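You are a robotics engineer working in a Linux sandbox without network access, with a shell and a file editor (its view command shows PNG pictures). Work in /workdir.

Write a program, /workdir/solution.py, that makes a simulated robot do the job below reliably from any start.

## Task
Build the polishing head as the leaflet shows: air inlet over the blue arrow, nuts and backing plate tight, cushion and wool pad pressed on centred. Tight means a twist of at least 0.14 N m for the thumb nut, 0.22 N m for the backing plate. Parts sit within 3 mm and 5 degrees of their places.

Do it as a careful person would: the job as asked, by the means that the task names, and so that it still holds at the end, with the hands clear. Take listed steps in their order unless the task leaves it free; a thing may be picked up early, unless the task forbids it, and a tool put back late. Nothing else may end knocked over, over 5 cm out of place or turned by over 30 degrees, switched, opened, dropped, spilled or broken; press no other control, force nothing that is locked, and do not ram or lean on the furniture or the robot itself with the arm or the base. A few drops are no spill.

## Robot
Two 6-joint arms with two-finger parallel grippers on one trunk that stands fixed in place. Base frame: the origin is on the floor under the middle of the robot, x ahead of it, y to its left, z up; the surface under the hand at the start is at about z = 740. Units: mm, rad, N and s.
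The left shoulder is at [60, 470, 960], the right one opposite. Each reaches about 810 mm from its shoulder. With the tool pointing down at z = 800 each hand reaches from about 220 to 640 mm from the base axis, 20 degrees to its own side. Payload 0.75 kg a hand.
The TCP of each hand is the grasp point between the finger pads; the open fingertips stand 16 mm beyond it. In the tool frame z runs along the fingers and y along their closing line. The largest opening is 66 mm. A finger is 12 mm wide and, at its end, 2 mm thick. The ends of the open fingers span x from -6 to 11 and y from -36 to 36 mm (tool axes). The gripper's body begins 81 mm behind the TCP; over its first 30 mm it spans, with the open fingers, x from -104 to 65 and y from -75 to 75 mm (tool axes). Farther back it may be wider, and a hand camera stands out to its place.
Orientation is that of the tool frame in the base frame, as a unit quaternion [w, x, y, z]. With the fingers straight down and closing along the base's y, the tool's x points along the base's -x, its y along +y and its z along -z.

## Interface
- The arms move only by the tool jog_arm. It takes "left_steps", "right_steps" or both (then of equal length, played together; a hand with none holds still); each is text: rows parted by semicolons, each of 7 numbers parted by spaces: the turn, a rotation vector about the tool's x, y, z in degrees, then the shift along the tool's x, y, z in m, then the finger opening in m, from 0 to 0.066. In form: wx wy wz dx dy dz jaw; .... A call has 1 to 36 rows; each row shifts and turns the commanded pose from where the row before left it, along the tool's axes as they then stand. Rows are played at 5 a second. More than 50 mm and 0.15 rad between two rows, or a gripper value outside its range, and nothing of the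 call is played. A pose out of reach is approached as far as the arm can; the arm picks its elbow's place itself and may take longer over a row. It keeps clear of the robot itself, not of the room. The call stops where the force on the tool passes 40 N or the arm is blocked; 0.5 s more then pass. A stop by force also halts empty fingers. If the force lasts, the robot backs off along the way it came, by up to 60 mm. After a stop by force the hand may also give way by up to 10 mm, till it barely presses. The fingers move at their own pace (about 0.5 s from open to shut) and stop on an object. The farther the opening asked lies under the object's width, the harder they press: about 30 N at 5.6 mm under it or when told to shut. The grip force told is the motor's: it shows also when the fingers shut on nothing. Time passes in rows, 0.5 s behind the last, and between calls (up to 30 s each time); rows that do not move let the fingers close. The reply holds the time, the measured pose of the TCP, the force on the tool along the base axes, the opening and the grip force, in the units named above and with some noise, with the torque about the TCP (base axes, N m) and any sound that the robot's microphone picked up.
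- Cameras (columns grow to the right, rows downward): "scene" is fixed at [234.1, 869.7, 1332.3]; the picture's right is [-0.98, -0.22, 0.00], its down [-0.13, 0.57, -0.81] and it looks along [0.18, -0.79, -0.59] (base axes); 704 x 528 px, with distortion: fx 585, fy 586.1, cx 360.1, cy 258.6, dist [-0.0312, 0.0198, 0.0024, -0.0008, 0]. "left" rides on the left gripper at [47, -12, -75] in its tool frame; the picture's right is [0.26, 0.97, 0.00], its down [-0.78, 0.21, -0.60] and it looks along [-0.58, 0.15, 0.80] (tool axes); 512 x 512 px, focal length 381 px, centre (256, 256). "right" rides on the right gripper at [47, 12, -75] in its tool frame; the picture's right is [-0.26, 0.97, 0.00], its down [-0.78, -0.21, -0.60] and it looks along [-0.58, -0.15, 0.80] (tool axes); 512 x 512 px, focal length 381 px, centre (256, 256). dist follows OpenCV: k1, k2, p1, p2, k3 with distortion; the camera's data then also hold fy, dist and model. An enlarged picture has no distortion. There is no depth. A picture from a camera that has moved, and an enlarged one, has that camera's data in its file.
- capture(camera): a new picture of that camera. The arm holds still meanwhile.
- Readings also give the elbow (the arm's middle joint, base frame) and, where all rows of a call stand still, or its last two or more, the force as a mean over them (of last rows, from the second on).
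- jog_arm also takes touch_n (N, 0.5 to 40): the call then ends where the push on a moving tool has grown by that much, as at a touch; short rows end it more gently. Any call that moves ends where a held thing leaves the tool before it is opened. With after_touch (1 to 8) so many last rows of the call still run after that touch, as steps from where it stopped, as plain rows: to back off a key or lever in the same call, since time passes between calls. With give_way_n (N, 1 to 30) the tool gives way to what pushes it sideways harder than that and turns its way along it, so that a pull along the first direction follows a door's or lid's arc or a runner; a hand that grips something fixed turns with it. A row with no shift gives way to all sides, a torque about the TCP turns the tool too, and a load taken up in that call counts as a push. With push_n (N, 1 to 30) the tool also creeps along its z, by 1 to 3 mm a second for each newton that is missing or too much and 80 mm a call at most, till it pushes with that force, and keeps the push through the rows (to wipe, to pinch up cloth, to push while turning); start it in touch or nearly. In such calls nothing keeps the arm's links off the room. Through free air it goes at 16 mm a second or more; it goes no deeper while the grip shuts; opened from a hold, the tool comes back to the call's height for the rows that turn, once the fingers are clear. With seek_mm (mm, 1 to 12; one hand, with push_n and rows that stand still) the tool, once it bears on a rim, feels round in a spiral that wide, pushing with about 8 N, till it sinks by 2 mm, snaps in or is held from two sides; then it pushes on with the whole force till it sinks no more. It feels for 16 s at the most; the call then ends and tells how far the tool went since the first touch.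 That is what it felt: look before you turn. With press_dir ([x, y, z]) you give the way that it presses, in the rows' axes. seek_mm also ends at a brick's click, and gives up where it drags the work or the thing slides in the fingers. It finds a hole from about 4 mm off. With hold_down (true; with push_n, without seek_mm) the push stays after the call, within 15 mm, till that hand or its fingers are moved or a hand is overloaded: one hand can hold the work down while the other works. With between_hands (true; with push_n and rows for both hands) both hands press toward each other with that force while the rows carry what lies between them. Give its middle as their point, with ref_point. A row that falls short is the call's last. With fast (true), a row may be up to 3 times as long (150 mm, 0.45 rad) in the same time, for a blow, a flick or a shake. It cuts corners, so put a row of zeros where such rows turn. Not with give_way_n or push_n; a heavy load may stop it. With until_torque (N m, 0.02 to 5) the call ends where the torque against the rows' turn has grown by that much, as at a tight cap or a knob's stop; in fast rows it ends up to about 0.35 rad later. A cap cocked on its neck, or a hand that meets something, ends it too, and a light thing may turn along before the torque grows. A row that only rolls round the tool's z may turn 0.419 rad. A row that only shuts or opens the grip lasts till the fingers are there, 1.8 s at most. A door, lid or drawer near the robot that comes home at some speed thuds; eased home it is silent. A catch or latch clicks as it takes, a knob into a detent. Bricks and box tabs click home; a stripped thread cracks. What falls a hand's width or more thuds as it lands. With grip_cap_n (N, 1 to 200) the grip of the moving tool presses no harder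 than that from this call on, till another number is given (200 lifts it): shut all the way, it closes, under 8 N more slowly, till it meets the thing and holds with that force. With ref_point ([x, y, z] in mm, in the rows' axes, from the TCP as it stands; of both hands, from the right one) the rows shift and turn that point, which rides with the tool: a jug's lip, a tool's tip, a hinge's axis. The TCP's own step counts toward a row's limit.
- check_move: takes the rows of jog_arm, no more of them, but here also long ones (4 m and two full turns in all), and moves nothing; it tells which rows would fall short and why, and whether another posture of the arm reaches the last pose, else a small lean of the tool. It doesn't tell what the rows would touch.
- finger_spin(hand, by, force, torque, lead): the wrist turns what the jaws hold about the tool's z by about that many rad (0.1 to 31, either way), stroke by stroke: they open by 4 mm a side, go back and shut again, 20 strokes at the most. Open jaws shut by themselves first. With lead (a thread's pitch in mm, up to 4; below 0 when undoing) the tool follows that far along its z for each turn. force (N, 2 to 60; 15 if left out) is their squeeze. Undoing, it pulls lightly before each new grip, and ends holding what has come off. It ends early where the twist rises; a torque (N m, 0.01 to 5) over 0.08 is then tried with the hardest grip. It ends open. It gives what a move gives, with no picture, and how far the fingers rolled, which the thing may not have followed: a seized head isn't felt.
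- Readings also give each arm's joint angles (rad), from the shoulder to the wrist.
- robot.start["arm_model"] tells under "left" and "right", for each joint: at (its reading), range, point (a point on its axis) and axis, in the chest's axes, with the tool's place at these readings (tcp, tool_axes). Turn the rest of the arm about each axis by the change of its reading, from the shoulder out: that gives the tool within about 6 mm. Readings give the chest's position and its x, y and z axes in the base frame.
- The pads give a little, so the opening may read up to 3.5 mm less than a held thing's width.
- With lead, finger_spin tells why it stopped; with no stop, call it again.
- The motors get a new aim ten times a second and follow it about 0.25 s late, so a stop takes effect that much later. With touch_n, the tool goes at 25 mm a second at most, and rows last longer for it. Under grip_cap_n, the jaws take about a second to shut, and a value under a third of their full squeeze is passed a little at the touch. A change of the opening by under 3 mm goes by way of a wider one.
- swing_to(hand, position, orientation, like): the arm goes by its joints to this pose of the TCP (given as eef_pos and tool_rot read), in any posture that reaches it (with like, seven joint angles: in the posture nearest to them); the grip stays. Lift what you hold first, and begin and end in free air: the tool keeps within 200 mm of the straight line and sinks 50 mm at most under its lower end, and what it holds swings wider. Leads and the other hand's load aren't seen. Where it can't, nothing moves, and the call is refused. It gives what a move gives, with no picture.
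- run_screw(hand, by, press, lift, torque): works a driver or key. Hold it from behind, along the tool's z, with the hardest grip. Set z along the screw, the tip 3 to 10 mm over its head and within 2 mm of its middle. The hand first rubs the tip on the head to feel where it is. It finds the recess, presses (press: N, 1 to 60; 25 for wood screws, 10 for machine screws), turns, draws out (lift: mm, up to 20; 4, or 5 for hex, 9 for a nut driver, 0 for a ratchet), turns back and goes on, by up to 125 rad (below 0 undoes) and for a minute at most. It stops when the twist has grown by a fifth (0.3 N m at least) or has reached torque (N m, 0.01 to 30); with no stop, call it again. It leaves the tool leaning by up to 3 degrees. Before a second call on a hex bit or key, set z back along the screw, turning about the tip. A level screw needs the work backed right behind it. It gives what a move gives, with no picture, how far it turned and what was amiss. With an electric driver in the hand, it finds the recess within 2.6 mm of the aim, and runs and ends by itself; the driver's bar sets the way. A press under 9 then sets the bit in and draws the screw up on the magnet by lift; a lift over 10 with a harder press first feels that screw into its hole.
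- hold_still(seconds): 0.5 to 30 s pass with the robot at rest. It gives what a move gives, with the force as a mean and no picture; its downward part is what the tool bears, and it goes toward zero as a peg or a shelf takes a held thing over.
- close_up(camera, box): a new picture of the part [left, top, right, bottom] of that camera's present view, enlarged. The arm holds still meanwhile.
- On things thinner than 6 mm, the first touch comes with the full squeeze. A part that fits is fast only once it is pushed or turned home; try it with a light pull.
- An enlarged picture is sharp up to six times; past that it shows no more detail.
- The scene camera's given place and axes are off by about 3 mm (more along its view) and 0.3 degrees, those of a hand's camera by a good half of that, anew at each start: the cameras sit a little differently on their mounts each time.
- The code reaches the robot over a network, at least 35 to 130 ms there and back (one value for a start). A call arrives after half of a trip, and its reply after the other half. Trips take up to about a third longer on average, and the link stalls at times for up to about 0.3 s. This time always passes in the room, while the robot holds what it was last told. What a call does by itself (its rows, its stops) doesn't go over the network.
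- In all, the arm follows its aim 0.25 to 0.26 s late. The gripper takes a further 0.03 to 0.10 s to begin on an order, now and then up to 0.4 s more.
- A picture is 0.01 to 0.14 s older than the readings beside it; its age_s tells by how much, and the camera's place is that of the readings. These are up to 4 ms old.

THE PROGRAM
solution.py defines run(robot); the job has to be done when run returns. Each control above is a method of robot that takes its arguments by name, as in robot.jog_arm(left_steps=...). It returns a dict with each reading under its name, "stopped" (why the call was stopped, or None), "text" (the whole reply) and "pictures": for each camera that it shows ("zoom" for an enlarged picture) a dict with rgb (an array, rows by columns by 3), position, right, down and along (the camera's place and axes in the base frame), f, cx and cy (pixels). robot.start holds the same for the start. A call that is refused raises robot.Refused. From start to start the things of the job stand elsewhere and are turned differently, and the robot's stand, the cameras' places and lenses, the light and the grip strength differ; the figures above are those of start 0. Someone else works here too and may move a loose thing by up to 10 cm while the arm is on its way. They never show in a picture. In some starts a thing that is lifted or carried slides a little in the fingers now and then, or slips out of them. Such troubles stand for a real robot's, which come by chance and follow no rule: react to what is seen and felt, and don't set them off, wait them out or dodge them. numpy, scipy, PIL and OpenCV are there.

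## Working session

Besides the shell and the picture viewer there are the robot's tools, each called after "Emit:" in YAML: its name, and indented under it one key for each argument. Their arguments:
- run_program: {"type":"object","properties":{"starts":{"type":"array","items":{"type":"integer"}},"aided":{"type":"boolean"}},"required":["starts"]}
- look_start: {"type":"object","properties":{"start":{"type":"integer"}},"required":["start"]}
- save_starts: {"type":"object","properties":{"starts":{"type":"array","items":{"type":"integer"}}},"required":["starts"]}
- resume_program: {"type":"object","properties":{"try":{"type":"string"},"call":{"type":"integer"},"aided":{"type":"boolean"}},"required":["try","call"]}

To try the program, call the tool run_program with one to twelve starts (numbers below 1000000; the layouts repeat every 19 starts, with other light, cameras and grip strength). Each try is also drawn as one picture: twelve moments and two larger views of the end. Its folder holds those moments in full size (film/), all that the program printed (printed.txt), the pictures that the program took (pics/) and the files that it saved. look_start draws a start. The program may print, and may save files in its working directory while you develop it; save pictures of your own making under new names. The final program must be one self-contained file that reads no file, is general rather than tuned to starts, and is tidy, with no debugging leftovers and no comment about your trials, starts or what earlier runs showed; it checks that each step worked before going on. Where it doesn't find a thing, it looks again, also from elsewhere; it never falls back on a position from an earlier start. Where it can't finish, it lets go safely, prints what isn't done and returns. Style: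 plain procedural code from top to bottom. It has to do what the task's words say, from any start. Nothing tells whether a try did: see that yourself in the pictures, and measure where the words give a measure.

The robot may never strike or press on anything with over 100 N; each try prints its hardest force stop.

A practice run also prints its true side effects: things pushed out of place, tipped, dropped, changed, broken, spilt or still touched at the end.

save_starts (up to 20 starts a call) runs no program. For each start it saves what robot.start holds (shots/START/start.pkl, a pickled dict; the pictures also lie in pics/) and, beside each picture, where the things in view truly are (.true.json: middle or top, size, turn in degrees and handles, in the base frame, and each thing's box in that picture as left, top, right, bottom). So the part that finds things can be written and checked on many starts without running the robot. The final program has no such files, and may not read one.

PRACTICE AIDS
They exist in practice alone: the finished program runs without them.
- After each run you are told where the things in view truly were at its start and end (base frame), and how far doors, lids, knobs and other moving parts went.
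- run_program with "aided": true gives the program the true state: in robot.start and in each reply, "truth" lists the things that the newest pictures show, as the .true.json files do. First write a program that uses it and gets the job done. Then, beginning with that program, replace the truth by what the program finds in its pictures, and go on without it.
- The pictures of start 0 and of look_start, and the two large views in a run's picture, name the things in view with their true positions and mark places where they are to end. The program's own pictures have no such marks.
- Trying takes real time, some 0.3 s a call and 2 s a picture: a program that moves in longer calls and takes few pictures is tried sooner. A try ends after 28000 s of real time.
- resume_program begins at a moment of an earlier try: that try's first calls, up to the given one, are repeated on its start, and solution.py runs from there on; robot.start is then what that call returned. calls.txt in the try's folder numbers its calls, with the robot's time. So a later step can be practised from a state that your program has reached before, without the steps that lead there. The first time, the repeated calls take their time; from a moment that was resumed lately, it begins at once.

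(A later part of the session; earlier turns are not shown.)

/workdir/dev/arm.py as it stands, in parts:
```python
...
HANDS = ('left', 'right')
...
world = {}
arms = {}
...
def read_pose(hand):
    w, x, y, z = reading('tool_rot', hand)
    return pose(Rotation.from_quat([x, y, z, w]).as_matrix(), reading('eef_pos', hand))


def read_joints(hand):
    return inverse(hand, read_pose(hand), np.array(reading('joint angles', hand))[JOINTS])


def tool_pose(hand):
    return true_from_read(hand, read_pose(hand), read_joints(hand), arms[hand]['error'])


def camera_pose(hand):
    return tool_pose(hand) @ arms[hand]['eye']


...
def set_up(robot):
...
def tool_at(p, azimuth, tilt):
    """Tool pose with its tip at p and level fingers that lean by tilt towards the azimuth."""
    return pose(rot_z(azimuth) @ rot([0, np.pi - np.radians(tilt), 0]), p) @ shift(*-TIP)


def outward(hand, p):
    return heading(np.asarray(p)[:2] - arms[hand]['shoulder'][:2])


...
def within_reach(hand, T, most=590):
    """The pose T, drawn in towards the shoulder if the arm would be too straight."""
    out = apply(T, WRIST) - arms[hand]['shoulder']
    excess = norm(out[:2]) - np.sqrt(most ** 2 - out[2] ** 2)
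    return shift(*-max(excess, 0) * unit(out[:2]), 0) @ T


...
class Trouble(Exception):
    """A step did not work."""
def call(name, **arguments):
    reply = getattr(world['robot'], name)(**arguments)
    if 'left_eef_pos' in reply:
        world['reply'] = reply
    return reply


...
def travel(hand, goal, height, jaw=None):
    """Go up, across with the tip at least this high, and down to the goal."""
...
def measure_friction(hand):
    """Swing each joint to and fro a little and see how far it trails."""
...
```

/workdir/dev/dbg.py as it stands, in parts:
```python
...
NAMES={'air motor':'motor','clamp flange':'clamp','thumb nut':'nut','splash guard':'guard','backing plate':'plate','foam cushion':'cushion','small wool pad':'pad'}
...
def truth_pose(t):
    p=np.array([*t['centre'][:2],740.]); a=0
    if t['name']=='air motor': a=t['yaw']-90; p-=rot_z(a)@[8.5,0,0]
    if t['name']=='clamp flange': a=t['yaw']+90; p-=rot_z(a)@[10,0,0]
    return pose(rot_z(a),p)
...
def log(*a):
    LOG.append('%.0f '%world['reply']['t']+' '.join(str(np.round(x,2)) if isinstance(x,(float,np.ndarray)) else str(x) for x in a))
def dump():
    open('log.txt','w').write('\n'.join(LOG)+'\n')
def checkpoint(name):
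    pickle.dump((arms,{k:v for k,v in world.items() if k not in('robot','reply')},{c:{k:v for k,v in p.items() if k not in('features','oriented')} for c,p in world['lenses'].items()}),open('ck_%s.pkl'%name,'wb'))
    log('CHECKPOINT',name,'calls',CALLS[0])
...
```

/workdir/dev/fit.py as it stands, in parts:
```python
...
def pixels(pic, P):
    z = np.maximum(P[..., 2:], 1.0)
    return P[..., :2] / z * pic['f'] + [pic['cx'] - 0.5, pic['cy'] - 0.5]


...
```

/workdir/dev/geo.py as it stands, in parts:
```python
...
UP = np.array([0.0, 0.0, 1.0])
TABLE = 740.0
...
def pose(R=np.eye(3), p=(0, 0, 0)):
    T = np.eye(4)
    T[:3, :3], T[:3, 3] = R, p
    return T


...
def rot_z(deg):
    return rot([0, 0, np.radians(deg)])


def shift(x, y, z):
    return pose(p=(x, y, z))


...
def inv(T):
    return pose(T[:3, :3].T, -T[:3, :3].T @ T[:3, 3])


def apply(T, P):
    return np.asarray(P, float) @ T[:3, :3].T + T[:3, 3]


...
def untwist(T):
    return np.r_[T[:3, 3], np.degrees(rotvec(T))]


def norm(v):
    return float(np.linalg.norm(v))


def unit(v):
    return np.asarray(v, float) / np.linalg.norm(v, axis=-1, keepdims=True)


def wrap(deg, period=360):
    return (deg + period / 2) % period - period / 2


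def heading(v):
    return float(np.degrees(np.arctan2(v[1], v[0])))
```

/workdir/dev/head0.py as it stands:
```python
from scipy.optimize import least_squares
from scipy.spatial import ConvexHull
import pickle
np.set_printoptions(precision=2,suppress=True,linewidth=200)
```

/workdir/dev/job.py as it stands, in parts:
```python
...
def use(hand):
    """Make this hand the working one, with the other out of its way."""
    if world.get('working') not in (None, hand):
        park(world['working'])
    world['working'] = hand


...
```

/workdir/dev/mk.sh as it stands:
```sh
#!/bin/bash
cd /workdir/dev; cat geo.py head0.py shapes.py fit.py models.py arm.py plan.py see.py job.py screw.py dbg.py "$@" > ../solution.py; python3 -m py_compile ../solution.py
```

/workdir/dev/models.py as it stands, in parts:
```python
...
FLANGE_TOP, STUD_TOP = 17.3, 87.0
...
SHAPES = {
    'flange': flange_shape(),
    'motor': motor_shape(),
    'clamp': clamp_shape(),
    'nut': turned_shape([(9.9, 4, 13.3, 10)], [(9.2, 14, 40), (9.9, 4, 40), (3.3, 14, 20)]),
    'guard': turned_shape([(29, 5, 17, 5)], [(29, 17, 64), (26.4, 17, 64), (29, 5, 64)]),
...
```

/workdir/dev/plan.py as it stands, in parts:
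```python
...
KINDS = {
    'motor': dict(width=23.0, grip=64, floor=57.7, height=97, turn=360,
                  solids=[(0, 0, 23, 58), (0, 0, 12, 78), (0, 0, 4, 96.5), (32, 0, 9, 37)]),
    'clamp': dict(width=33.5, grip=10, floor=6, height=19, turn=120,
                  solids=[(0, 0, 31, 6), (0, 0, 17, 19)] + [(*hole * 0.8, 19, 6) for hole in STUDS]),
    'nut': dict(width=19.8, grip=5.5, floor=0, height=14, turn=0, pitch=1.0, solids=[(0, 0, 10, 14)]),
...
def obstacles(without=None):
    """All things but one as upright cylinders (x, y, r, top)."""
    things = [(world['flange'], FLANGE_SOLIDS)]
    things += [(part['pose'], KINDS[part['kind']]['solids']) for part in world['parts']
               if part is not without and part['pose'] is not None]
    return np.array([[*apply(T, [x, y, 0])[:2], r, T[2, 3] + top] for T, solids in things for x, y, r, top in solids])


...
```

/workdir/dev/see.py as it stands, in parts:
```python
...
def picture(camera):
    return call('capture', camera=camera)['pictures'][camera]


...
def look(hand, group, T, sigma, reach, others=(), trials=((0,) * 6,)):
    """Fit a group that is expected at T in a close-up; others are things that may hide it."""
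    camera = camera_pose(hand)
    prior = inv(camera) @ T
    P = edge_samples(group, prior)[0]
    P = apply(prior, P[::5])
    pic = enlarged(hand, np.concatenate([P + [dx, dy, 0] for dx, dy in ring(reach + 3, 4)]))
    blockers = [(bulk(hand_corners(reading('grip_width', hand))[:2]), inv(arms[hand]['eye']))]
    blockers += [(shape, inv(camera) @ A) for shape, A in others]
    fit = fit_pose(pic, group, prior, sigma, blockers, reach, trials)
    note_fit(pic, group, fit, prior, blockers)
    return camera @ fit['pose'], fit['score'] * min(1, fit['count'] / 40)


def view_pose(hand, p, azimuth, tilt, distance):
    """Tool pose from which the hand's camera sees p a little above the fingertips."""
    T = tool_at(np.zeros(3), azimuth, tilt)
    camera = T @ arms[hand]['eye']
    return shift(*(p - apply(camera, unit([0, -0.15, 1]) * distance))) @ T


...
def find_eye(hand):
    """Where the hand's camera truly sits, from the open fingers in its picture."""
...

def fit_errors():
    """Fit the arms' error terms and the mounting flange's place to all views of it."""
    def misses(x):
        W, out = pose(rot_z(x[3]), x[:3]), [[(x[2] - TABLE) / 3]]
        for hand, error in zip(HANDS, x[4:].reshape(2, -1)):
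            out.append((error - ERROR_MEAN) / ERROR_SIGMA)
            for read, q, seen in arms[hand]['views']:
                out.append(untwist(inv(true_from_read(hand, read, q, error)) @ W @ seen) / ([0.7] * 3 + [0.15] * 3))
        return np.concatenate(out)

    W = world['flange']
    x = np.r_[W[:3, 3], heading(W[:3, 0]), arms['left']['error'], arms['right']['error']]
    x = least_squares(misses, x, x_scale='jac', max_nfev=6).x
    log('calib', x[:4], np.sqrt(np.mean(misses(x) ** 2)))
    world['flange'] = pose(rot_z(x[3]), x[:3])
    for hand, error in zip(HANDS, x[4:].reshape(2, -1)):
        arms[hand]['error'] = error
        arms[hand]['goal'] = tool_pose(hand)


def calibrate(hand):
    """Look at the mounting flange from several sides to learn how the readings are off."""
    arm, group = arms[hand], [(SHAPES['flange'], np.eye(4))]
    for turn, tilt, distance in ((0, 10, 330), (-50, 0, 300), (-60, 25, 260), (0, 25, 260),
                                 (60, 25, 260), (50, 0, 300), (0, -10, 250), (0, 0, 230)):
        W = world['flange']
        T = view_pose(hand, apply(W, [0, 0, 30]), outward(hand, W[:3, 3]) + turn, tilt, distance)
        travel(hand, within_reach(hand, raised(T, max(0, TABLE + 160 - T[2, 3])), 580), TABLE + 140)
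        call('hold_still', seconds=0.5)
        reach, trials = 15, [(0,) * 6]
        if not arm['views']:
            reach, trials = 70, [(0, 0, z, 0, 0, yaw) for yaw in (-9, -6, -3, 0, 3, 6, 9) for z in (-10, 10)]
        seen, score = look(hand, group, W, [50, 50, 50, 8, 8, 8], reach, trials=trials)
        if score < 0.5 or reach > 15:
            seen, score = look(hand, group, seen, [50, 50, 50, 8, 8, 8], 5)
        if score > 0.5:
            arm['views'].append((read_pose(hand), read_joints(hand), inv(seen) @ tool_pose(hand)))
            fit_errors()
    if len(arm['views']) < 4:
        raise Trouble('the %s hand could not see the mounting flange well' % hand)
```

View /tmp/m1.png

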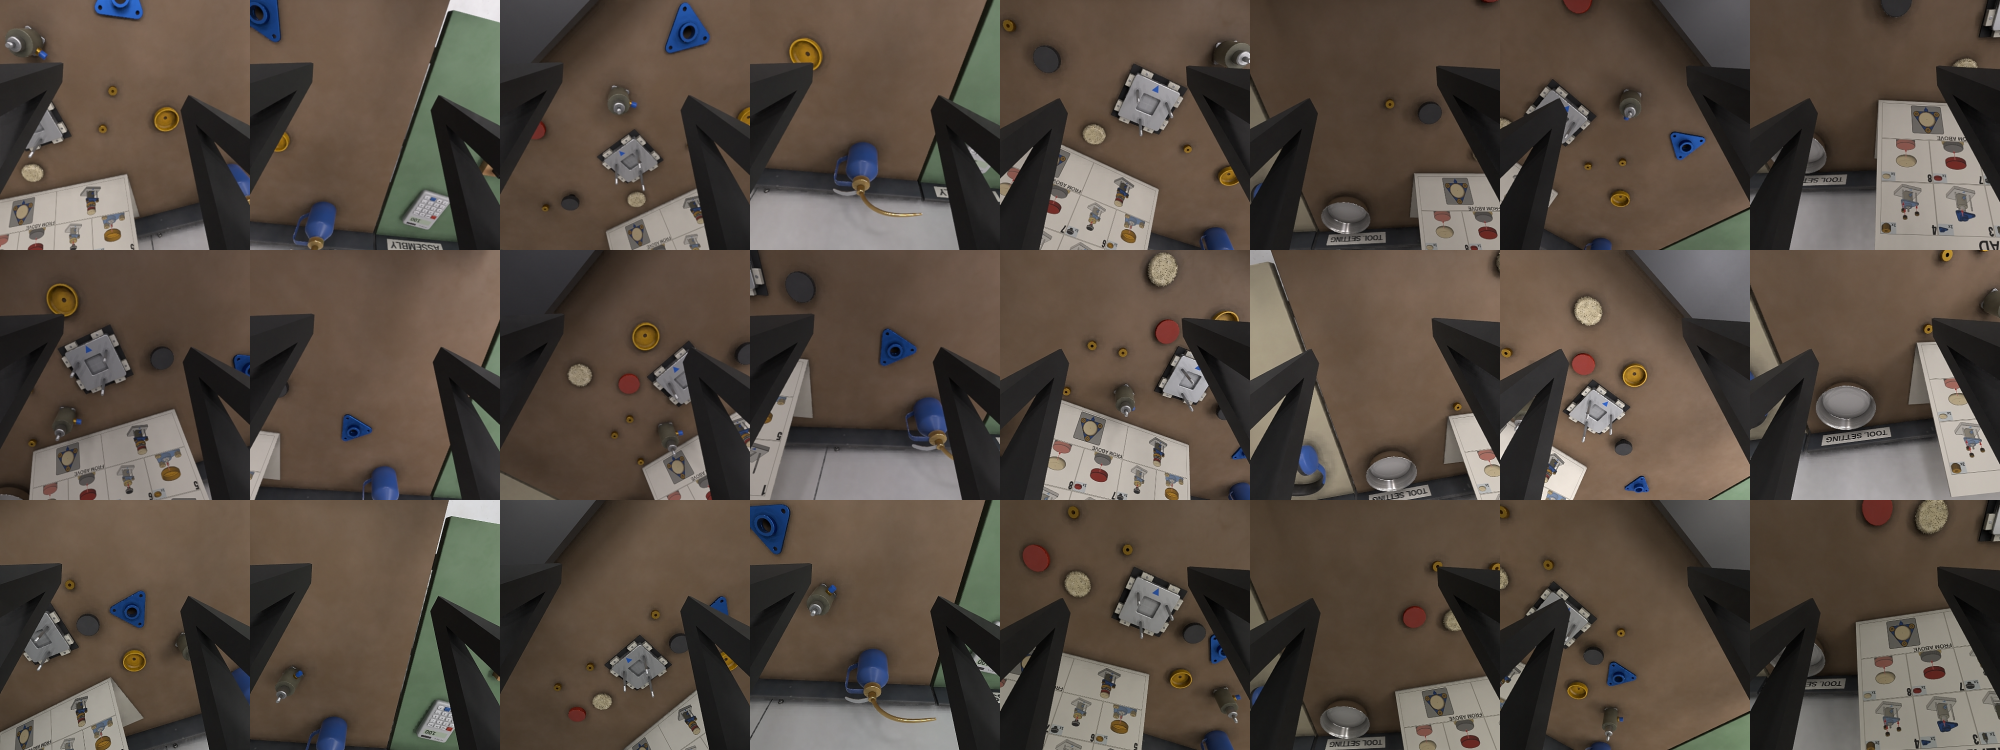

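```bash
cd /workdir/dev; cat > survey.py <<'E'

# ---------------------------------------------------------------- finding things

# Kind: colour, least and most area seen (mm2), height of its middle, yaw after which it looks much the same.
LOOKS = {
    'flange': ('grey', 5000, 18000, 17, 90), 'motor': ('olive', 600, 5000, 35, 90),
    'clamp': ('blue', 2000, 8000, 7, 120), 'nut': ('yellow', 110, 900, 9, 0),
    'guard': ('yellow', 1400, 5500, 9, 0), 'plate': ('black', 1100, 5000, 24, 0),
    'cushion': ('red', 1100, 4500, 8, 0), 'pad': ('cream', 1200, 5500, 11, 0)}
BLUE_MARKS = {'flange': [[x, 0, FLANGE_TOP] for x in (-36, -39, -42)], 'motor': [[x, 0, 30] for x in (31, 34, 37)]}
VIEWS = ((500, 70, -12), (330, 30, -12), (420, 430, -12), (660, 330, -5))  # x, y to the hand's side, tilt
CELLS = np.stack(np.meshgrid(np.arange(400, 900, 10.0), np.arange(-700, 700, 10.0)), axis=-1)


def colour_masks(pic):
    """Sort the pixels by their colour against that of the table."""
    r, g, b = cv2.split(np.log(cv2.GaussianBlur(pic['rgb'].astype(np.float32), (0, 0), 1.0) + 3))
    brown = (np.abs(r - g - 0.21) < 0.1) & (np.abs(b - g + 0.22) < 0.13)
    red, blue, light = [c - np.median(c[brown]) if brown.any() else c for c in (r - g, b - g, g)]
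    pale = (red < -0.075) & (red > -0.35) & (blue > -0.2)
    return {'table': (np.abs(red) < 0.075) & (np.abs(blue) < 0.14), 'yellow': blue < -0.35,
            'red': red > 0.3, 'blue': (red < -0.5) & (blue > 0.4),
            'cream': pale & (blue < 0.125) & (light > 0.2), 'olive': pale & (blue < 0.125) & (light < 0.2),
            'grey': pale & (blue > 0.125) & (light > 0.1), 'black': pale & (blue > 0.125) & (light < 0.1)}


def patches(pic, masks, camera, kind):
    """Places of the patches on the table that have this kind's colour and size."""
    colour, least, most, height, _ = LOOKS[kind]
    mask = cv2.morphologyEx(masks[colour].astype(np.uint8), cv2.MORPH_OPEN, np.ones((2, 2)))
    mask = cv2.morphologyEx(mask, cv2.MORPH_CLOSE, np.ones((5, 5)))
    count, labels, stats, middles = cv2.connectedComponentsWithStats(mask)
    places = []
    for k in range(1, count):
        ray = camera[:3, :3] @ np.r_[(middles[k] + 0.5 - [pic['cx'], pic['cy']]) / pic['f'], 1]
        depth = (world['flange'][2, 3] + height - camera[2, 3]) / min(ray[2], -0.01)
        area = stats[k, cv2.CC_STAT_AREA] * (depth / pic['f']) ** 2 / max(-ray[2], 0.01)
        if least < area < most and unit(ray)[2] < -0.55:
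            distance = cv2.distanceTransform((labels != k).astype(np.uint8), cv2.DIST_L2, 3) * depth / pic['f']
            if masks['table'][(distance > 15) & (distance < 45)].mean() > 0.25:
                places.append(camera[:3, 3] + depth * ray - height * UP)
    return places


def shows_blue(seen, kind, T):
    """Whether the arrow or the inlet is in the picture where it would be at the pose T."""
    u = pixels(seen['pic'], apply(inv(seen['camera']) @ T, BLUE_MARKS[kind]))
    rgb = cv2.remap(seen['pic']['rgb'], u[None].astype(np.float32), None, cv2.INTER_LINEAR)[0].astype(float)
    return (rgb[:, 2] > 1.6 * rgb[:, 0] + 10).sum() >= 2


def identify(hand, kind, place):
    """The pose of a thing of this kind near the place, or None if a close-up doesn't show one."""
    group, period = [(SHAPES[kind], np.eye(4))], LOOKS[kind][4]
    sigma = [50, 50, 50, 8, 8, 360] if kind == 'flange' else [15, 15, 2, 0.5, 0.5, 360]
    seen = look(hand, group, shift(*place), sigma, 25 if kind in BLUE_MARKS else 10,
                trials=[(0, 0, 0, 0, 0, yaw) for yaw in range(0, max(period, 1), 5)])
    poses = [seen['pose']]
    if kind in BLUE_MARKS:
        poses = [seen['pose'] @ pose(rot_z(yaw)) for yaw in (0, 90, 180, 270)]
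        poses = [T for T in poses if shows_blue(seen, kind, T)]
    log('identify', kind, place, seen['score'], len(poses))
    if seen['score'] > 0.5 and len(poses) == 1:
        return pose(rot_z(heading(poses[0][:3, 0])), [*poses[0][:2, 3], place[2]])
    return None


def views(rounds):
    """Take the hands to one view of the table after another; later rounds look from other sides."""
    for turn in (0, 50, -50)[:rounds]:
        for hand in sorted(HANDS, key=lambda hand: hand != world['working']):
            for x, y, tilt in VIEWS:
                use(hand)
                p = np.array([x, arms[hand]['side'] * y, TABLE])
                T = view_pose(hand, p, outward(hand, p) + turn, tilt, 420)
                travel(hand, within_reach(hand, T, 575), TABLE + 280, 66)
                call('hold_still', seconds=0.5)
                pic = picture(hand)
                yield hand, pic, colour_masks(pic)


def find_flange():
    for hand, pic, masks in views(3):
        for place in patches(pic, masks, camera_pose(hand), 'flange'):
            T = identify(hand, 'flange', place)
            if T is not None:
                world['flange'] = T
                return
    raise Trouble('the mounting flange was not found')


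def note_bare_table(hand, pic, masks):
    """Remember where the table is seen; what covers it widely counts as rising towards the back."""
    P = apply(inv(camera_pose(hand)), np.dstack([CELLS, np.full(CELLS.shape[:2], world['flange'][2, 3])]))
    world['bare'] |= cv2.remap(masks['table'].astype(np.uint8), pixels(pic, P).astype(np.float32), None,
                               cv2.INTER_NEAREST) > 0
    covered = ~world['bare'] & (np.linalg.norm(CELLS - world['flange'][:2, 3], axis=2) > 100)
    covered = cv2.morphologyEx(covered.astype(np.uint8), cv2.MORPH_OPEN, np.ones((13, 13)))
    solids = np.dstack([CELLS, 24 * covered, TABLE + 10 + 14 * covered.cumsum(axis=1).clip(0, 20)])[::3, ::3]
    world['furniture'] = solids[solids[..., 2] > 0]


def find_parts(least_views=1):
    """Find all loose parts anew."""
    loose = [part for part in world['parts'] if not part['seated']]
    for part in loose:
        part['pose'] = None
    for count, (hand, pic, masks) in enumerate(views(3), 1):
        note_bare_table(hand, pic, masks)
        for kind in dict.fromkeys(part['kind'] for part in loose):
            for place in patches(pic, masks, camera_pose(hand), kind):
                missing = [part for part in loose if part['kind'] == kind and part['pose'] is None]
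                known = [part['pose'][:2, 3] for part in world['parts']
                         if part['kind'] == kind and part['pose'] is not None]
                if missing and all(norm(p - place[:2]) > 16 for p in known):
                    missing[0]['pose'] = identify(hand, kind, place)
        if count >= least_views and all(part['pose'] is not None for part in loose):
            return
E
python3 - <<'E'
s=open('see.py').read()
s=s.replace("    return camera @ fit['pose'], fit['score'] * min(1, fit['count'] / 40)\n",
"    return {'pose': camera @ fit['pose'], 'score': fit['score'] * min(1, fit['count'] / 40),\n            'pic': pic, 'camera': camera}\n")
old=s[s.index("        seen, score = look(hand, group, W, [50, 50, 50, 8, 8, 8], reach, trials=trials)"):s.index("            fit_errors()\n")]
s=s.replace(old,'''        seen = look(hand, group, W, [50, 50, 50, 8, 8, 8], reach, trials=trials)
        if seen['score'] < 0.55 or reach > 15:
            seen = look(hand, group, seen['pose'], [50, 50, 50, 8, 8, 8], 5)
        if seen['score'] > 0.5:
            arm['views'].append((read_pose(hand), read_joints(hand), inv(seen['pose']) @ tool_pose(hand)))
''')
s=s.replace('''def calibrate(hand):''','''def wake(hand):
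    """Learn the arm's friction and its camera's place, high over the table."""
    use(hand)
    p = [430, arms[hand]['side'] * 180, TABLE + 250]
    travel(hand, tool_at(p, outward(hand, p), 0), p[2], 66)
    measure_friction(hand)
    for turn in (0, 40, -40):
        travel(hand, tool_at(p, outward(hand, p) + turn, 0), p[2])
        if find_eye(hand):
            return
    raise Trouble('the %s camera does not show its fingers' % hand)


def calibrate(hand):''')
s=s.replace("    arm, group = arms[hand], [(SHAPES['flange'], np.eye(4))]\n","    arm, group = arms[hand], [(SHAPES['flange'], np.eye(4))]\n    use(hand)\n")
open('see.py','w').write(s)
s=open('plan.py').read()
s=s.replace("    return np.array([[*apply(T, [x, y, 0])[:2], r, T[2, 3] + top] for T, solids in things for x, y, r, top in solids])",
"    return np.array([[*apply(T, [x, y, 0])[:2], r, T[2, 3] + top] for T, solids in things for x, y, r, top in solids]\n                    + list(world['furniture']))")
open('plan.py','w').write(s)
E
sed -i 's/ see.py job.py/ see.py survey.py job.py/' mk.sh
cat > e16.py <<'E'
def run(robot):
    try: main(robot)
    finally: dump()
def main(robot):
    set_up(robot); TR=robot.start['truth']; t0=time.process_time()
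    world.update(working='right',flange=shift(0,0,TABLE),bare=np.zeros(CELLS.shape[:2],bool),furniture=[],
        parts=[dict(kind=k,pose=None,seated=False) for k in('motor','clamp','nut','nut','nut','guard','plate','cushion','pad')])
    wake('left'); wake('right'); find_flange(); log('FLANGE',untwist(world['flange']),[t['centre'] for t in TR if t['name']=='mounting flange'])
    for h in sorted(HANDS,key=lambda h:h!=world['working']): calibrate(h)
    find_parts(8)
    F=[t['centre'] for t in TR if t['name']=='mounting flange'][0]; G=shift(F[0],F[1],740)@inv(world['flange'])
    for p in world['parts']:
        if p['pose'] is None: log('PART MISSING',p['kind']); continue
        c=[untwist(inv(truth_pose(t))@G@p['pose']) for t in TR if NAMES.get(t['name'])==p['kind']]; d=min(c,key=lambda d:norm(d[:2]))
        log('PART',p['kind'],d[:2],wrap(d[5],KINDS[p['kind']]['turn'] or 1e-9))
    checkpoint('found'); log('cpu',time.process_time()-t0)
import time
E
./mk.sh e16.py
```

```text
(no output)
```

Emit:
run_program:
  starts: [0,2,3,10,11,12]
  aided: true

```text
start 0: the program ran to its end; ended at 188 s after 128 calls; force stops 0; side effects: none; picture: runs/026_start0/film.png
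truly, at the start (base frame, mm): air motor middle [595.0, 296.0, 788.0], turned -120.0 degrees; clamp flange middle [343.0, 428.0, 749.0], turned -47.0 degrees; splash guard middle [317.0, 284.0, 748.0], turned 69.0 degrees; thumb nut middle [366.0, 161.0, 747.0], turned 175.0 degrees; thumb nut middle [440.0, 11.0, 747.0], turned 155.0 degrees; thumb nut middle [304.0, 158.0, 747.0], turned -136.0 degrees; backing plate middle [477.0, -209.0, 755.0], turned -76.0 degrees; foam cushion middle [590.0, -146.0, 746.0], turned -163.0 degrees; small wool pad middle [538.0, -5.0, 749.0], turned 167.0 degrees; mounting flange middle [490.0, 170.0, 786.0], turned -90.0 degrees
truly, at the end (base frame, mm): air motor middle [595.0, 296.0, 788.0], turned -120.0 degrees; clamp flange middle [343.0, 428.0, 749.0], turned -47.0 degrees; splash guard middle [317.0, 284.0, 748.0], turned 69.0 degrees; thumb nut middle [366.0, 161.0, 747.0], turned 175.0 degrees; thumb nut middle [440.0, 11.0, 747.0], turned 155.0 degrees; thumb nut middle [304.0, 158.0, 747.0], turned -136.0 degrees; backing plate middle [477.0, -209.0, 755.0], turned -76.0 degrees; foam cushion middle [590.0, -146.0, 746.0], turned -163.0 degrees; small wool pad middle [538.0, -5.0, 749.0], turned 167.0 degrees; mounting flange middle [490.0, 170.0, 786.0], turned -90.0 degrees; leaflet middle [772.0, 239.0, 873.0], turned -86.0 degrees; test amplifier middle [555.0, -885.0, 790.0], turned -90.0 degrees

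start 2: the program ran to its end; ended at 248 s after 182 calls; force stops 0; side effects: none; picture: runs/026_start2/film.png
truly, at the start (base frame, mm): air motor middle [491.0, -222.0, 788.0], turned -45.0 degrees; clamp flange middle [638.0, 165.0, 749.0], turned -54.0 degrees; splash guard middle [454.0, 194.0, 748.0], turned -96.0 degrees; thumb nut middle [588.0, -179.0, 747.0], turned -146.0 degrees; thumb nut middle [487.0, 77.0, 747.0], turned -175.0 degrees; thumb nut middle [350.0, -42.0, 747.0], turned 170.0 degrees; backing plate middle [381.0, -124.0, 755.0], turned 25.0 degrees; foam cushion middle [281.0, -135.0, 746.0], turned -95.0 degrees; small wool pad middle [393.0, -380.0, 749.0], turned 90.0 degrees; mounting flange middle [490.0, -80.0, 786.0], turned -90.0 degrees; leaflet middle [776.0, -164.0, 873.0], turned -86.0 degrees
truly, at the end (base frame, mm): air motor middle [491.0, -222.0, 788.0], turned -45.0 degrees; clamp flange middle [638.0, 165.0, 749.0], turned -54.0 degrees; splash guard middle [454.0, 194.0, 748.0], turned -96.0 degrees; thumb nut middle [588.0, -179.0, 747.0], turned -146.0 degrees; thumb nut middle [487.0, 77.0, 747.0], turned -175.0 degrees; thumb nut middle [350.0, -42.0, 747.0], turned 170.0 degrees; backing plate middle [381.0, -124.0, 755.0], turned 25.0 degrees; foam cushion middle [281.0, -135.0, 746.0], turned -95.0 degrees; small wool pad middle [393.0, -380.0, 749.0], turned 90.0 degrees; mounting flange middle [490.0, -80.0, 786.0], turned -90.0 degrees

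start 3: the program ran to its end; ended at 169 s after 117 calls; force stops 0; side effects: none; picture: runs/026_start3/film.png
truly, at the start (base frame, mm): air motor middle [626.0, 87.0, 788.0], turned 156.0 degrees; clamp flange middle [377.0, 371.0, 749.0], turned 93.0 degrees; splash guard middle [741.0, 380.0, 748.0], turned 34.0 degrees; thumb nut middle [456.0, -220.0, 747.0], turned 58.0 degrees; thumb nut middle [391.0, 292.0, 747.0], turned -108.0 degrees; thumb nut middle [298.0, -46.0, 747.0], turned -2.0 degrees; backing plate middle [608.0, 282.0, 755.0], turned 94.0 degrees; foam cushion middle [522.0, -67.0, 746.0], turned -112.0 degrees; small wool pad middle [538.0, -182.0, 749.0], turned 85.0 degrees; mounting flange middle [490.0, 120.0, 786.0], turned -90.0 degrees
truly, at the end (base frame, mm): air motor middle [626.0, 87.0, 788.0], turned 156.0 degrees; clamp flange middle [377.0, 371.0, 749.0], turned 93.0 degrees; splash guard middle [741.0, 380.0, 748.0], turned 34.0 degrees; thumb nut middle [456.0, -220.0, 747.0], turned 58.0 degrees; thumb nut middle [391.0, 292.0, 747.0], turned -108.0 degrees; backing plate middle [608.0, 282.0, 755.0], turned 94.0 degrees; foam cushion middle [522.0, -67.0, 746.0], turned -112.0 degrees; small wool pad middle [538.0, -182.0, 749.0], turned 85.0 degrees; steel parts dish middle [805.0, -360.0, 761.0], turned -90.0 degrees

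start 10: the program ran to its end; ended at 165 s after 115 calls; force stops 0; side effects: none; picture: runs/026_start10/film.png
truly, at the start (base frame, mm): air motor middle [342.0, 68.0, 788.0], turned -136.0 degrees; clamp flange middle [544.0, 322.0, 749.0], turned 176.0 degrees; splash guard middle [430.0, 280.0, 748.0], turned 116.0 degrees; thumb nut middle [512.0, -84.0, 747.0], turned 8.0 degrees; thumb nut middle [562.0, 205.0, 747.0], turned -48.0 degrees; thumb nut middle [380.0, -189.0, 747.0], turned -68.0 degrees; backing plate middle [514.0, 4.0, 755.0], turned 75.0 degrees; foam cushion middle [506.0, -230.0, 746.0], turned -116.0 degrees; small wool pad middle [440.0, -102.0, 749.0], turned -165.0 degrees; mounting flange middle [490.0, 120.0, 786.0], turned -90.0 degrees; leaflet middle [780.0, 204.0, 873.0], turned -82.0 degrees
truly, at the end (base frame, mm): air motor middle [342.0, 68.0, 788.0], turned -136.0 degrees; clamp flange middle [544.0, 322.0, 749.0], turned 176.0 degrees; splash guard middle [430.0, 280.0, 748.0], turned 116.0 degrees; thumb nut middle [512.0, -84.0, 747.0], turned 8.0 degrees; thumb nut middle [562.0, 205.0, 747.0], turned -48.0 degrees; thumb nut middle [380.0, -189.0, 747.0], turned -68.0 degrees; backing plate middle [514.0, 4.0, 755.0], turned 75.0 degrees; foam cushion middle [506.0, -230.0, 746.0], turned -116.0 degrees; small wool pad middle [440.0, -102.0, 749.0], turned -165.0 degrees; steel parts dish middle [805.0, -360.0, 761.0], turned -90.0 degrees

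start 11: the program ran to its end; ended at 182 s after 132 calls; force stops 0; side effects: none; picture: runs/026_start11/film.png
truly, at the start (base frame, mm): air motor middle [361.0, 54.0, 788.0], turned 17.0 degrees; clamp flange middle [605.0, 258.0, 749.0], turned 160.0 degrees; splash guard middle [342.0, 224.0, 748.0], turned -47.0 degrees; thumb nut middle [538.0, -64.0, 747.0], turned 84.0 degrees; thumb nut middle [556.0, 167.0, 747.0], turned -83.0 degrees; thumb nut middle [590.0, 74.0, 747.0], turned -61.0 degrees; backing plate middle [618.0, 141.0, 755.0], turned 146.0 degrees; foam cushion middle [430.0, -125.0, 746.0], turned 175.0 degrees; small wool pad middle [561.0, -181.0, 749.0], turned 26.0 degrees; mounting flange middle [490.0, 70.0, 786.0], turned -90.0 degrees
truly, at the end (base frame, mm): air motor middle [361.0, 54.0, 788.0], turned 17.0 degrees; clamp flange middle [605.0, 258.0, 749.0], turned 160.0 degrees; splash guard middle [342.0, 224.0, 748.0], turned -47.0 degrees; thumb nut middle [538.0, -64.0, 747.0], turned 84.0 degrees; thumb nut middle [556.0, 167.0, 747.0], turned -83.0 degrees; thumb nut middle [590.0, 74.0, 747.0], turned -61.0 degrees; backing plate middle [618.0, 141.0, 755.0], turned 146.0 degrees; foam cushion middle [430.0, -125.0, 746.0], turned 175.0 degrees; small wool pad middle [561.0, -181.0, 749.0], turned 26.0 degrees; mounting flange middle [490.0, 70.0, 786.0], turned -90.0 degrees; leaflet middle [793.0, 94.0, 873.0], turned -93.0 degrees; oil can middle [825.0, 530.0, 833.0], turned -80.0 degrees

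start 12: the program ran to its end; ended at 205 s after 151 calls; force stops 0; side effects: none; picture: runs/026_start12/film.png
truly, at the start (base frame, mm): air motor middle [333.0, 81.0, 788.0], turned -42.0 degrees; clamp flange middle [666.0, 339.0, 749.0], turned -150.0 degrees; splash guard middle [355.0, 404.0, 748.0], turned -145.0 degrees; thumb nut middle [363.0, 5.0, 747.0], turned 129.0 degrees; thumb nut middle [440.0, -97.0, 747.0], turned 71.0 degrees; thumb nut middle [405.0, -178.0, 747.0], turned 74.0 degrees; backing plate middle [504.0, 213.0, 755.0], turned 168.0 degrees; foam cushion middle [629.0, 105.0, 746.0], turned 160.0 degrees; small wool pad middle [562.0, -169.0, 749.0], turned -99.0 degrees; mounting flange middle [490.0, 70.0, 786.0], turned -90.0 degrees
truly, at the end (base frame, mm): air motor middle [333.0, 81.0, 788.0], turned -42.0 degrees; clamp flange middle [666.0, 339.0, 749.0], turned -150.0 degrees; splash guard middle [355.0, 404.0, 748.0], turned -145.0 degrees; thumb nut middle [363.0, 5.0, 747.0], turned 129.0 degrees; thumb nut middle [440.0, -97.0, 747.0], turned 71.0 degrees; thumb nut middle [405.0, -178.0, 747.0], turned 74.0 degrees; backing plate middle [504.0, 213.0, 755.0], turned 168.0 degrees; foam cushion middle [629.0, 105.0, 746.0], turned 160.0 degrees; small wool pad middle [562.0, -169.0, 749.0], turned -99.0 degrees; mounting flange middle [490.0, 70.0, 786.0], turned -90.0 degrees
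```

```bash
cd /workdir; for r in runs/026_*; do echo $r; grep 'FLANGE\|cpu\|STOP' $r/log.txt | cut -c1-110; grep identify $r/log.txt | awk '{printf "%s:%s/%s ",$3,$(NF-1),$NF}'; echo; grep PART $r/log.txt | cut -d' ' -f3- | tr '\n' ';'; echo; done
```

```text
runs/026_start0
63 FLANGE [467.09 165.42 740.     0.     0.    -0.99] [[490.0, 170.0, 786.0]]
188 cpu 17.1
flange:0.29/1 flange:0.26/0 flange:0.53/1 motor:0.0/0 motor:0.52/1 nut:0.81/1 plate:0.56/1 cushion:0.82/1 pad:0.33/1 pad:0.04/1 clamp:0.79/1 nut:0.78/1 nut:0.8/1 guard:0.88/1 pad:0.35/1 pad:0.53/1 
motor [-0.79 -1.53] -1.55;clamp [2.68 1.15] -0.11;nut [0.8 0.2] 0.0;nut [-0.11  0.79] 0.0;nut [0.62 1.08] -0.0;guard [0.59 0.91] 0.0;plate [0.75 0.76] -0.0;cushion [1.69 0.51] -0.0;pad [ 2.26 -0.07] -0.0;
runs/026_start10
41 FLANGE [488.39 120.3  740.     0.     0.    -0.66] [[490.0, 120.0, 786.0]]
164 cpu 15.69
flange:0.77/1 motor:0.58/0 clamp:0.7/1 nut:0.88/1 guard:0.96/1 plate:0.68/1 cushion:0.86/1 pad:0.62/1 motor:0.7/0 nut:0.41/1 nut:0.85/1 motor:0.0/0 nut:0.85/1 motor:0.1/0 motor:0.0/0 motor:0.72/1 
motor [-0.67  0.05] 8.88;clamp [-0.54  1.75] 0.13;nut [ 1.22 -0.31] 0.0;nut [ 1.27 -0.94] 0.0;nut [-0.22  0.56] 0.0;guard [ 1.26 -0.13] -0.0;plate [0.81 0.43] 0.0;cushion [ 1.22 -0.14] 0.0;pad [ 0.6  -0.14] -0.0;
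runs/026_start11
62 FLANGE [467.82  60.75 740.     0.     0.    -1.7 ] [[490.0, 70.0, 786.0]]
182 cpu 16.47
flange:0.52/0 flange:0.35/1 flange:0.72/1 motor:0.11/0 clamp:0.76/1 nut:0.86/1 nut:0.85/1 nut:0.85/1 plate:0.61/1 cushion:0.81/1 pad:0.48/1 motor:0.69/0 guard:0.94/1 pad:0.2/1 motor:0.0/0 motor:0.09/0 motor:0.08/0 pad:0.39/1 motor:0.64/1 pad:0.51/1 
motor [-0.81  1.1 ] -7.55;clamp [-3.21  1.03] -0.03;nut [1.22 0.18] -0.0;nut [2.16 1.53] -0.0;nut [1.55 0.99] 0.0;guard [ 0.54 -0.68] 0.0;plate [1.42 1.42] -0.0;cushion [2.   0.21] 0.0;pad [0.31 0.26] -0.0;
runs/026_start12
42 FLANGE [499.39  60.4  740.     0.     0.     0.1 ] [[490.0, 70.0, 786.0]]
204 cpu 19.04
flange:0.75/1 motor:0.6/0 cushion:0.89/1 pad:0.44/1 motor:0.71/0 nut:0.8/1 nut:0.9/1 nut:0.89/1 plate:0.56/1 pad:0.39/1 motor:0.11/0 motor:0.08/0 clamp:0.77/1 guard:0.93/1 pad:0.59/1 motor:0.74/0 motor:0.0/0 motor:0.0/0 motor:0.1/0 motor:0.09/0 motor:0.0/0 motor:0.72/0 motor:0.0/0 motor:0.69/0 motor:0.03/0 motor:0.08/0 motor:0.08/0 motor:0.63/0 motor:0.0/0 motor:0.0/0 motor:0.0/0 motor:0.0/0 motor:0.71/1 
motor [-1.05  1.18] -7.07;clamp [-0.45 -0.14] 0.01;nut [1.09 0.31] 0.0;nut [ 0.88 -0.75] 0.0;nut [ 0.97 -0.51] -0.0;guard [-1.93  0.52] 0.0;plate [0.83 0.93] -0.0;cushion [0.9  0.95] 0.0;pad [ 2.26 -0.1 ] -0.0;
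runs/026_start2
67 FLANGE [505.12 -45.63 740.     0.     0.     1.85] [[490.0, -80.0, 786.0]]
247 cpu 22.15
flange:0.34/1 flange:0.07/0 flange:0.14/0 flange:0.29/1 flange:0.69/1 motor:0.67/0 clamp:0.78/1 nut:0.74/1 nut:0.8/1 nut:0.84/1 plate:0.61/1 cushion:0.79/1 pad:0.34/1 motor:0.51/0 guard:0.91/1 motor:0.0/0 motor:0.05/0 pad:0.51/1 motor:0.61/0 motor:0.28/0 motor:0.58/0 motor:0.07/0 motor:0.08/0 motor:0.6/0 motor:0.0/0 motor:0.0/0 motor:0.09/0 motor:0.1/0 motor:0.63/0 motor:0.67/0 motor:0.62/0 motor:0.62/0 motor:0.73/1 
motor [-0.69 -1.05] -3.11;clamp [1.11 1.46] 0.16;nut [-0.43  0.95] -0.0;nut [0.12 1.25] 0.0;nut [0.02 1.19] 0.0;guard [-0.17 -0.3 ] -0.0;plate [-0.42  0.84] 0.0;cushion [-0.39  0.77] -0.0;pad [0.47 2.54] -0.0;
runs/026_start3
46 FLANGE [501.01 106.42 740.     0.     0.    -1.88] [[490.0, 120.0, 786.0]]
169 cpu 15.67
flange:0.38/1 flange:0.74/1 motor:0.7/1 clamp:0.19/1 nut:0.85/1 cushion:0.87/1 pad:0.37/1 nut:0.89/1 nut:0.89/1 pad:0.45/1 clamp:0.73/1 guard:0.95/1 plate:0.7/1 pad:0.04/1 pad:0.51/1 
motor [-1.13 -0.34] -1.18;clamp [0.6  1.33] 0.17;nut [ 0.2  -1.16] -0.0;nut [ 0.55 -0.75] 0.0;nut [ 0.78 -1.33] -0.0;guard [-1.03 -1.73] 0.0;plate [-1.78 -1.69] 0.0;cushion [ 1.07 -1.28] -0.0;pad [1.47 0.09] 0.0;
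```

```bash
cd /workdir; ls; cd dev; wc -l *.py; cat mk.sh
```

```text
__pycache__
dev
pics
runs
shots
solution.py
start0
tools
   279 arm.py
   247 arm_old.py
    48 dbg.py
    19 e1.py
    27 e10.py
    11 e11.py
    24 e12.py
    17 e13.py
    18 e14.py
    15 e15.py
    17 e16.py
    28 e2.py
    49 e3.py
    12 e4.py
    12 e5.py
    28 e6.py
    11 e7.py
    21 e8.py
    20 e9.py
    20 e_common.py
   179 fit.py
    66 geo.py
     4 head0.py
   101 job.py
    13 kin0.py
    42 lib0.py
   129 models.py
    27 models0.py
    57 models1.py
    17 off.py
   117 plan.py
    77 screw.py
   110 see.py
    58 shapes.py
   118 survey.py
    60 vis.py
  2098 total
#!/bin/bash
cd /workdir/dev; cat geo.py head0.py shapes.py fit.py models.py arm.py plan.py see.py survey.py job.py screw.py dbg.py "$@" > ../solution.py; python3 -m py_compile ../solution.py
```

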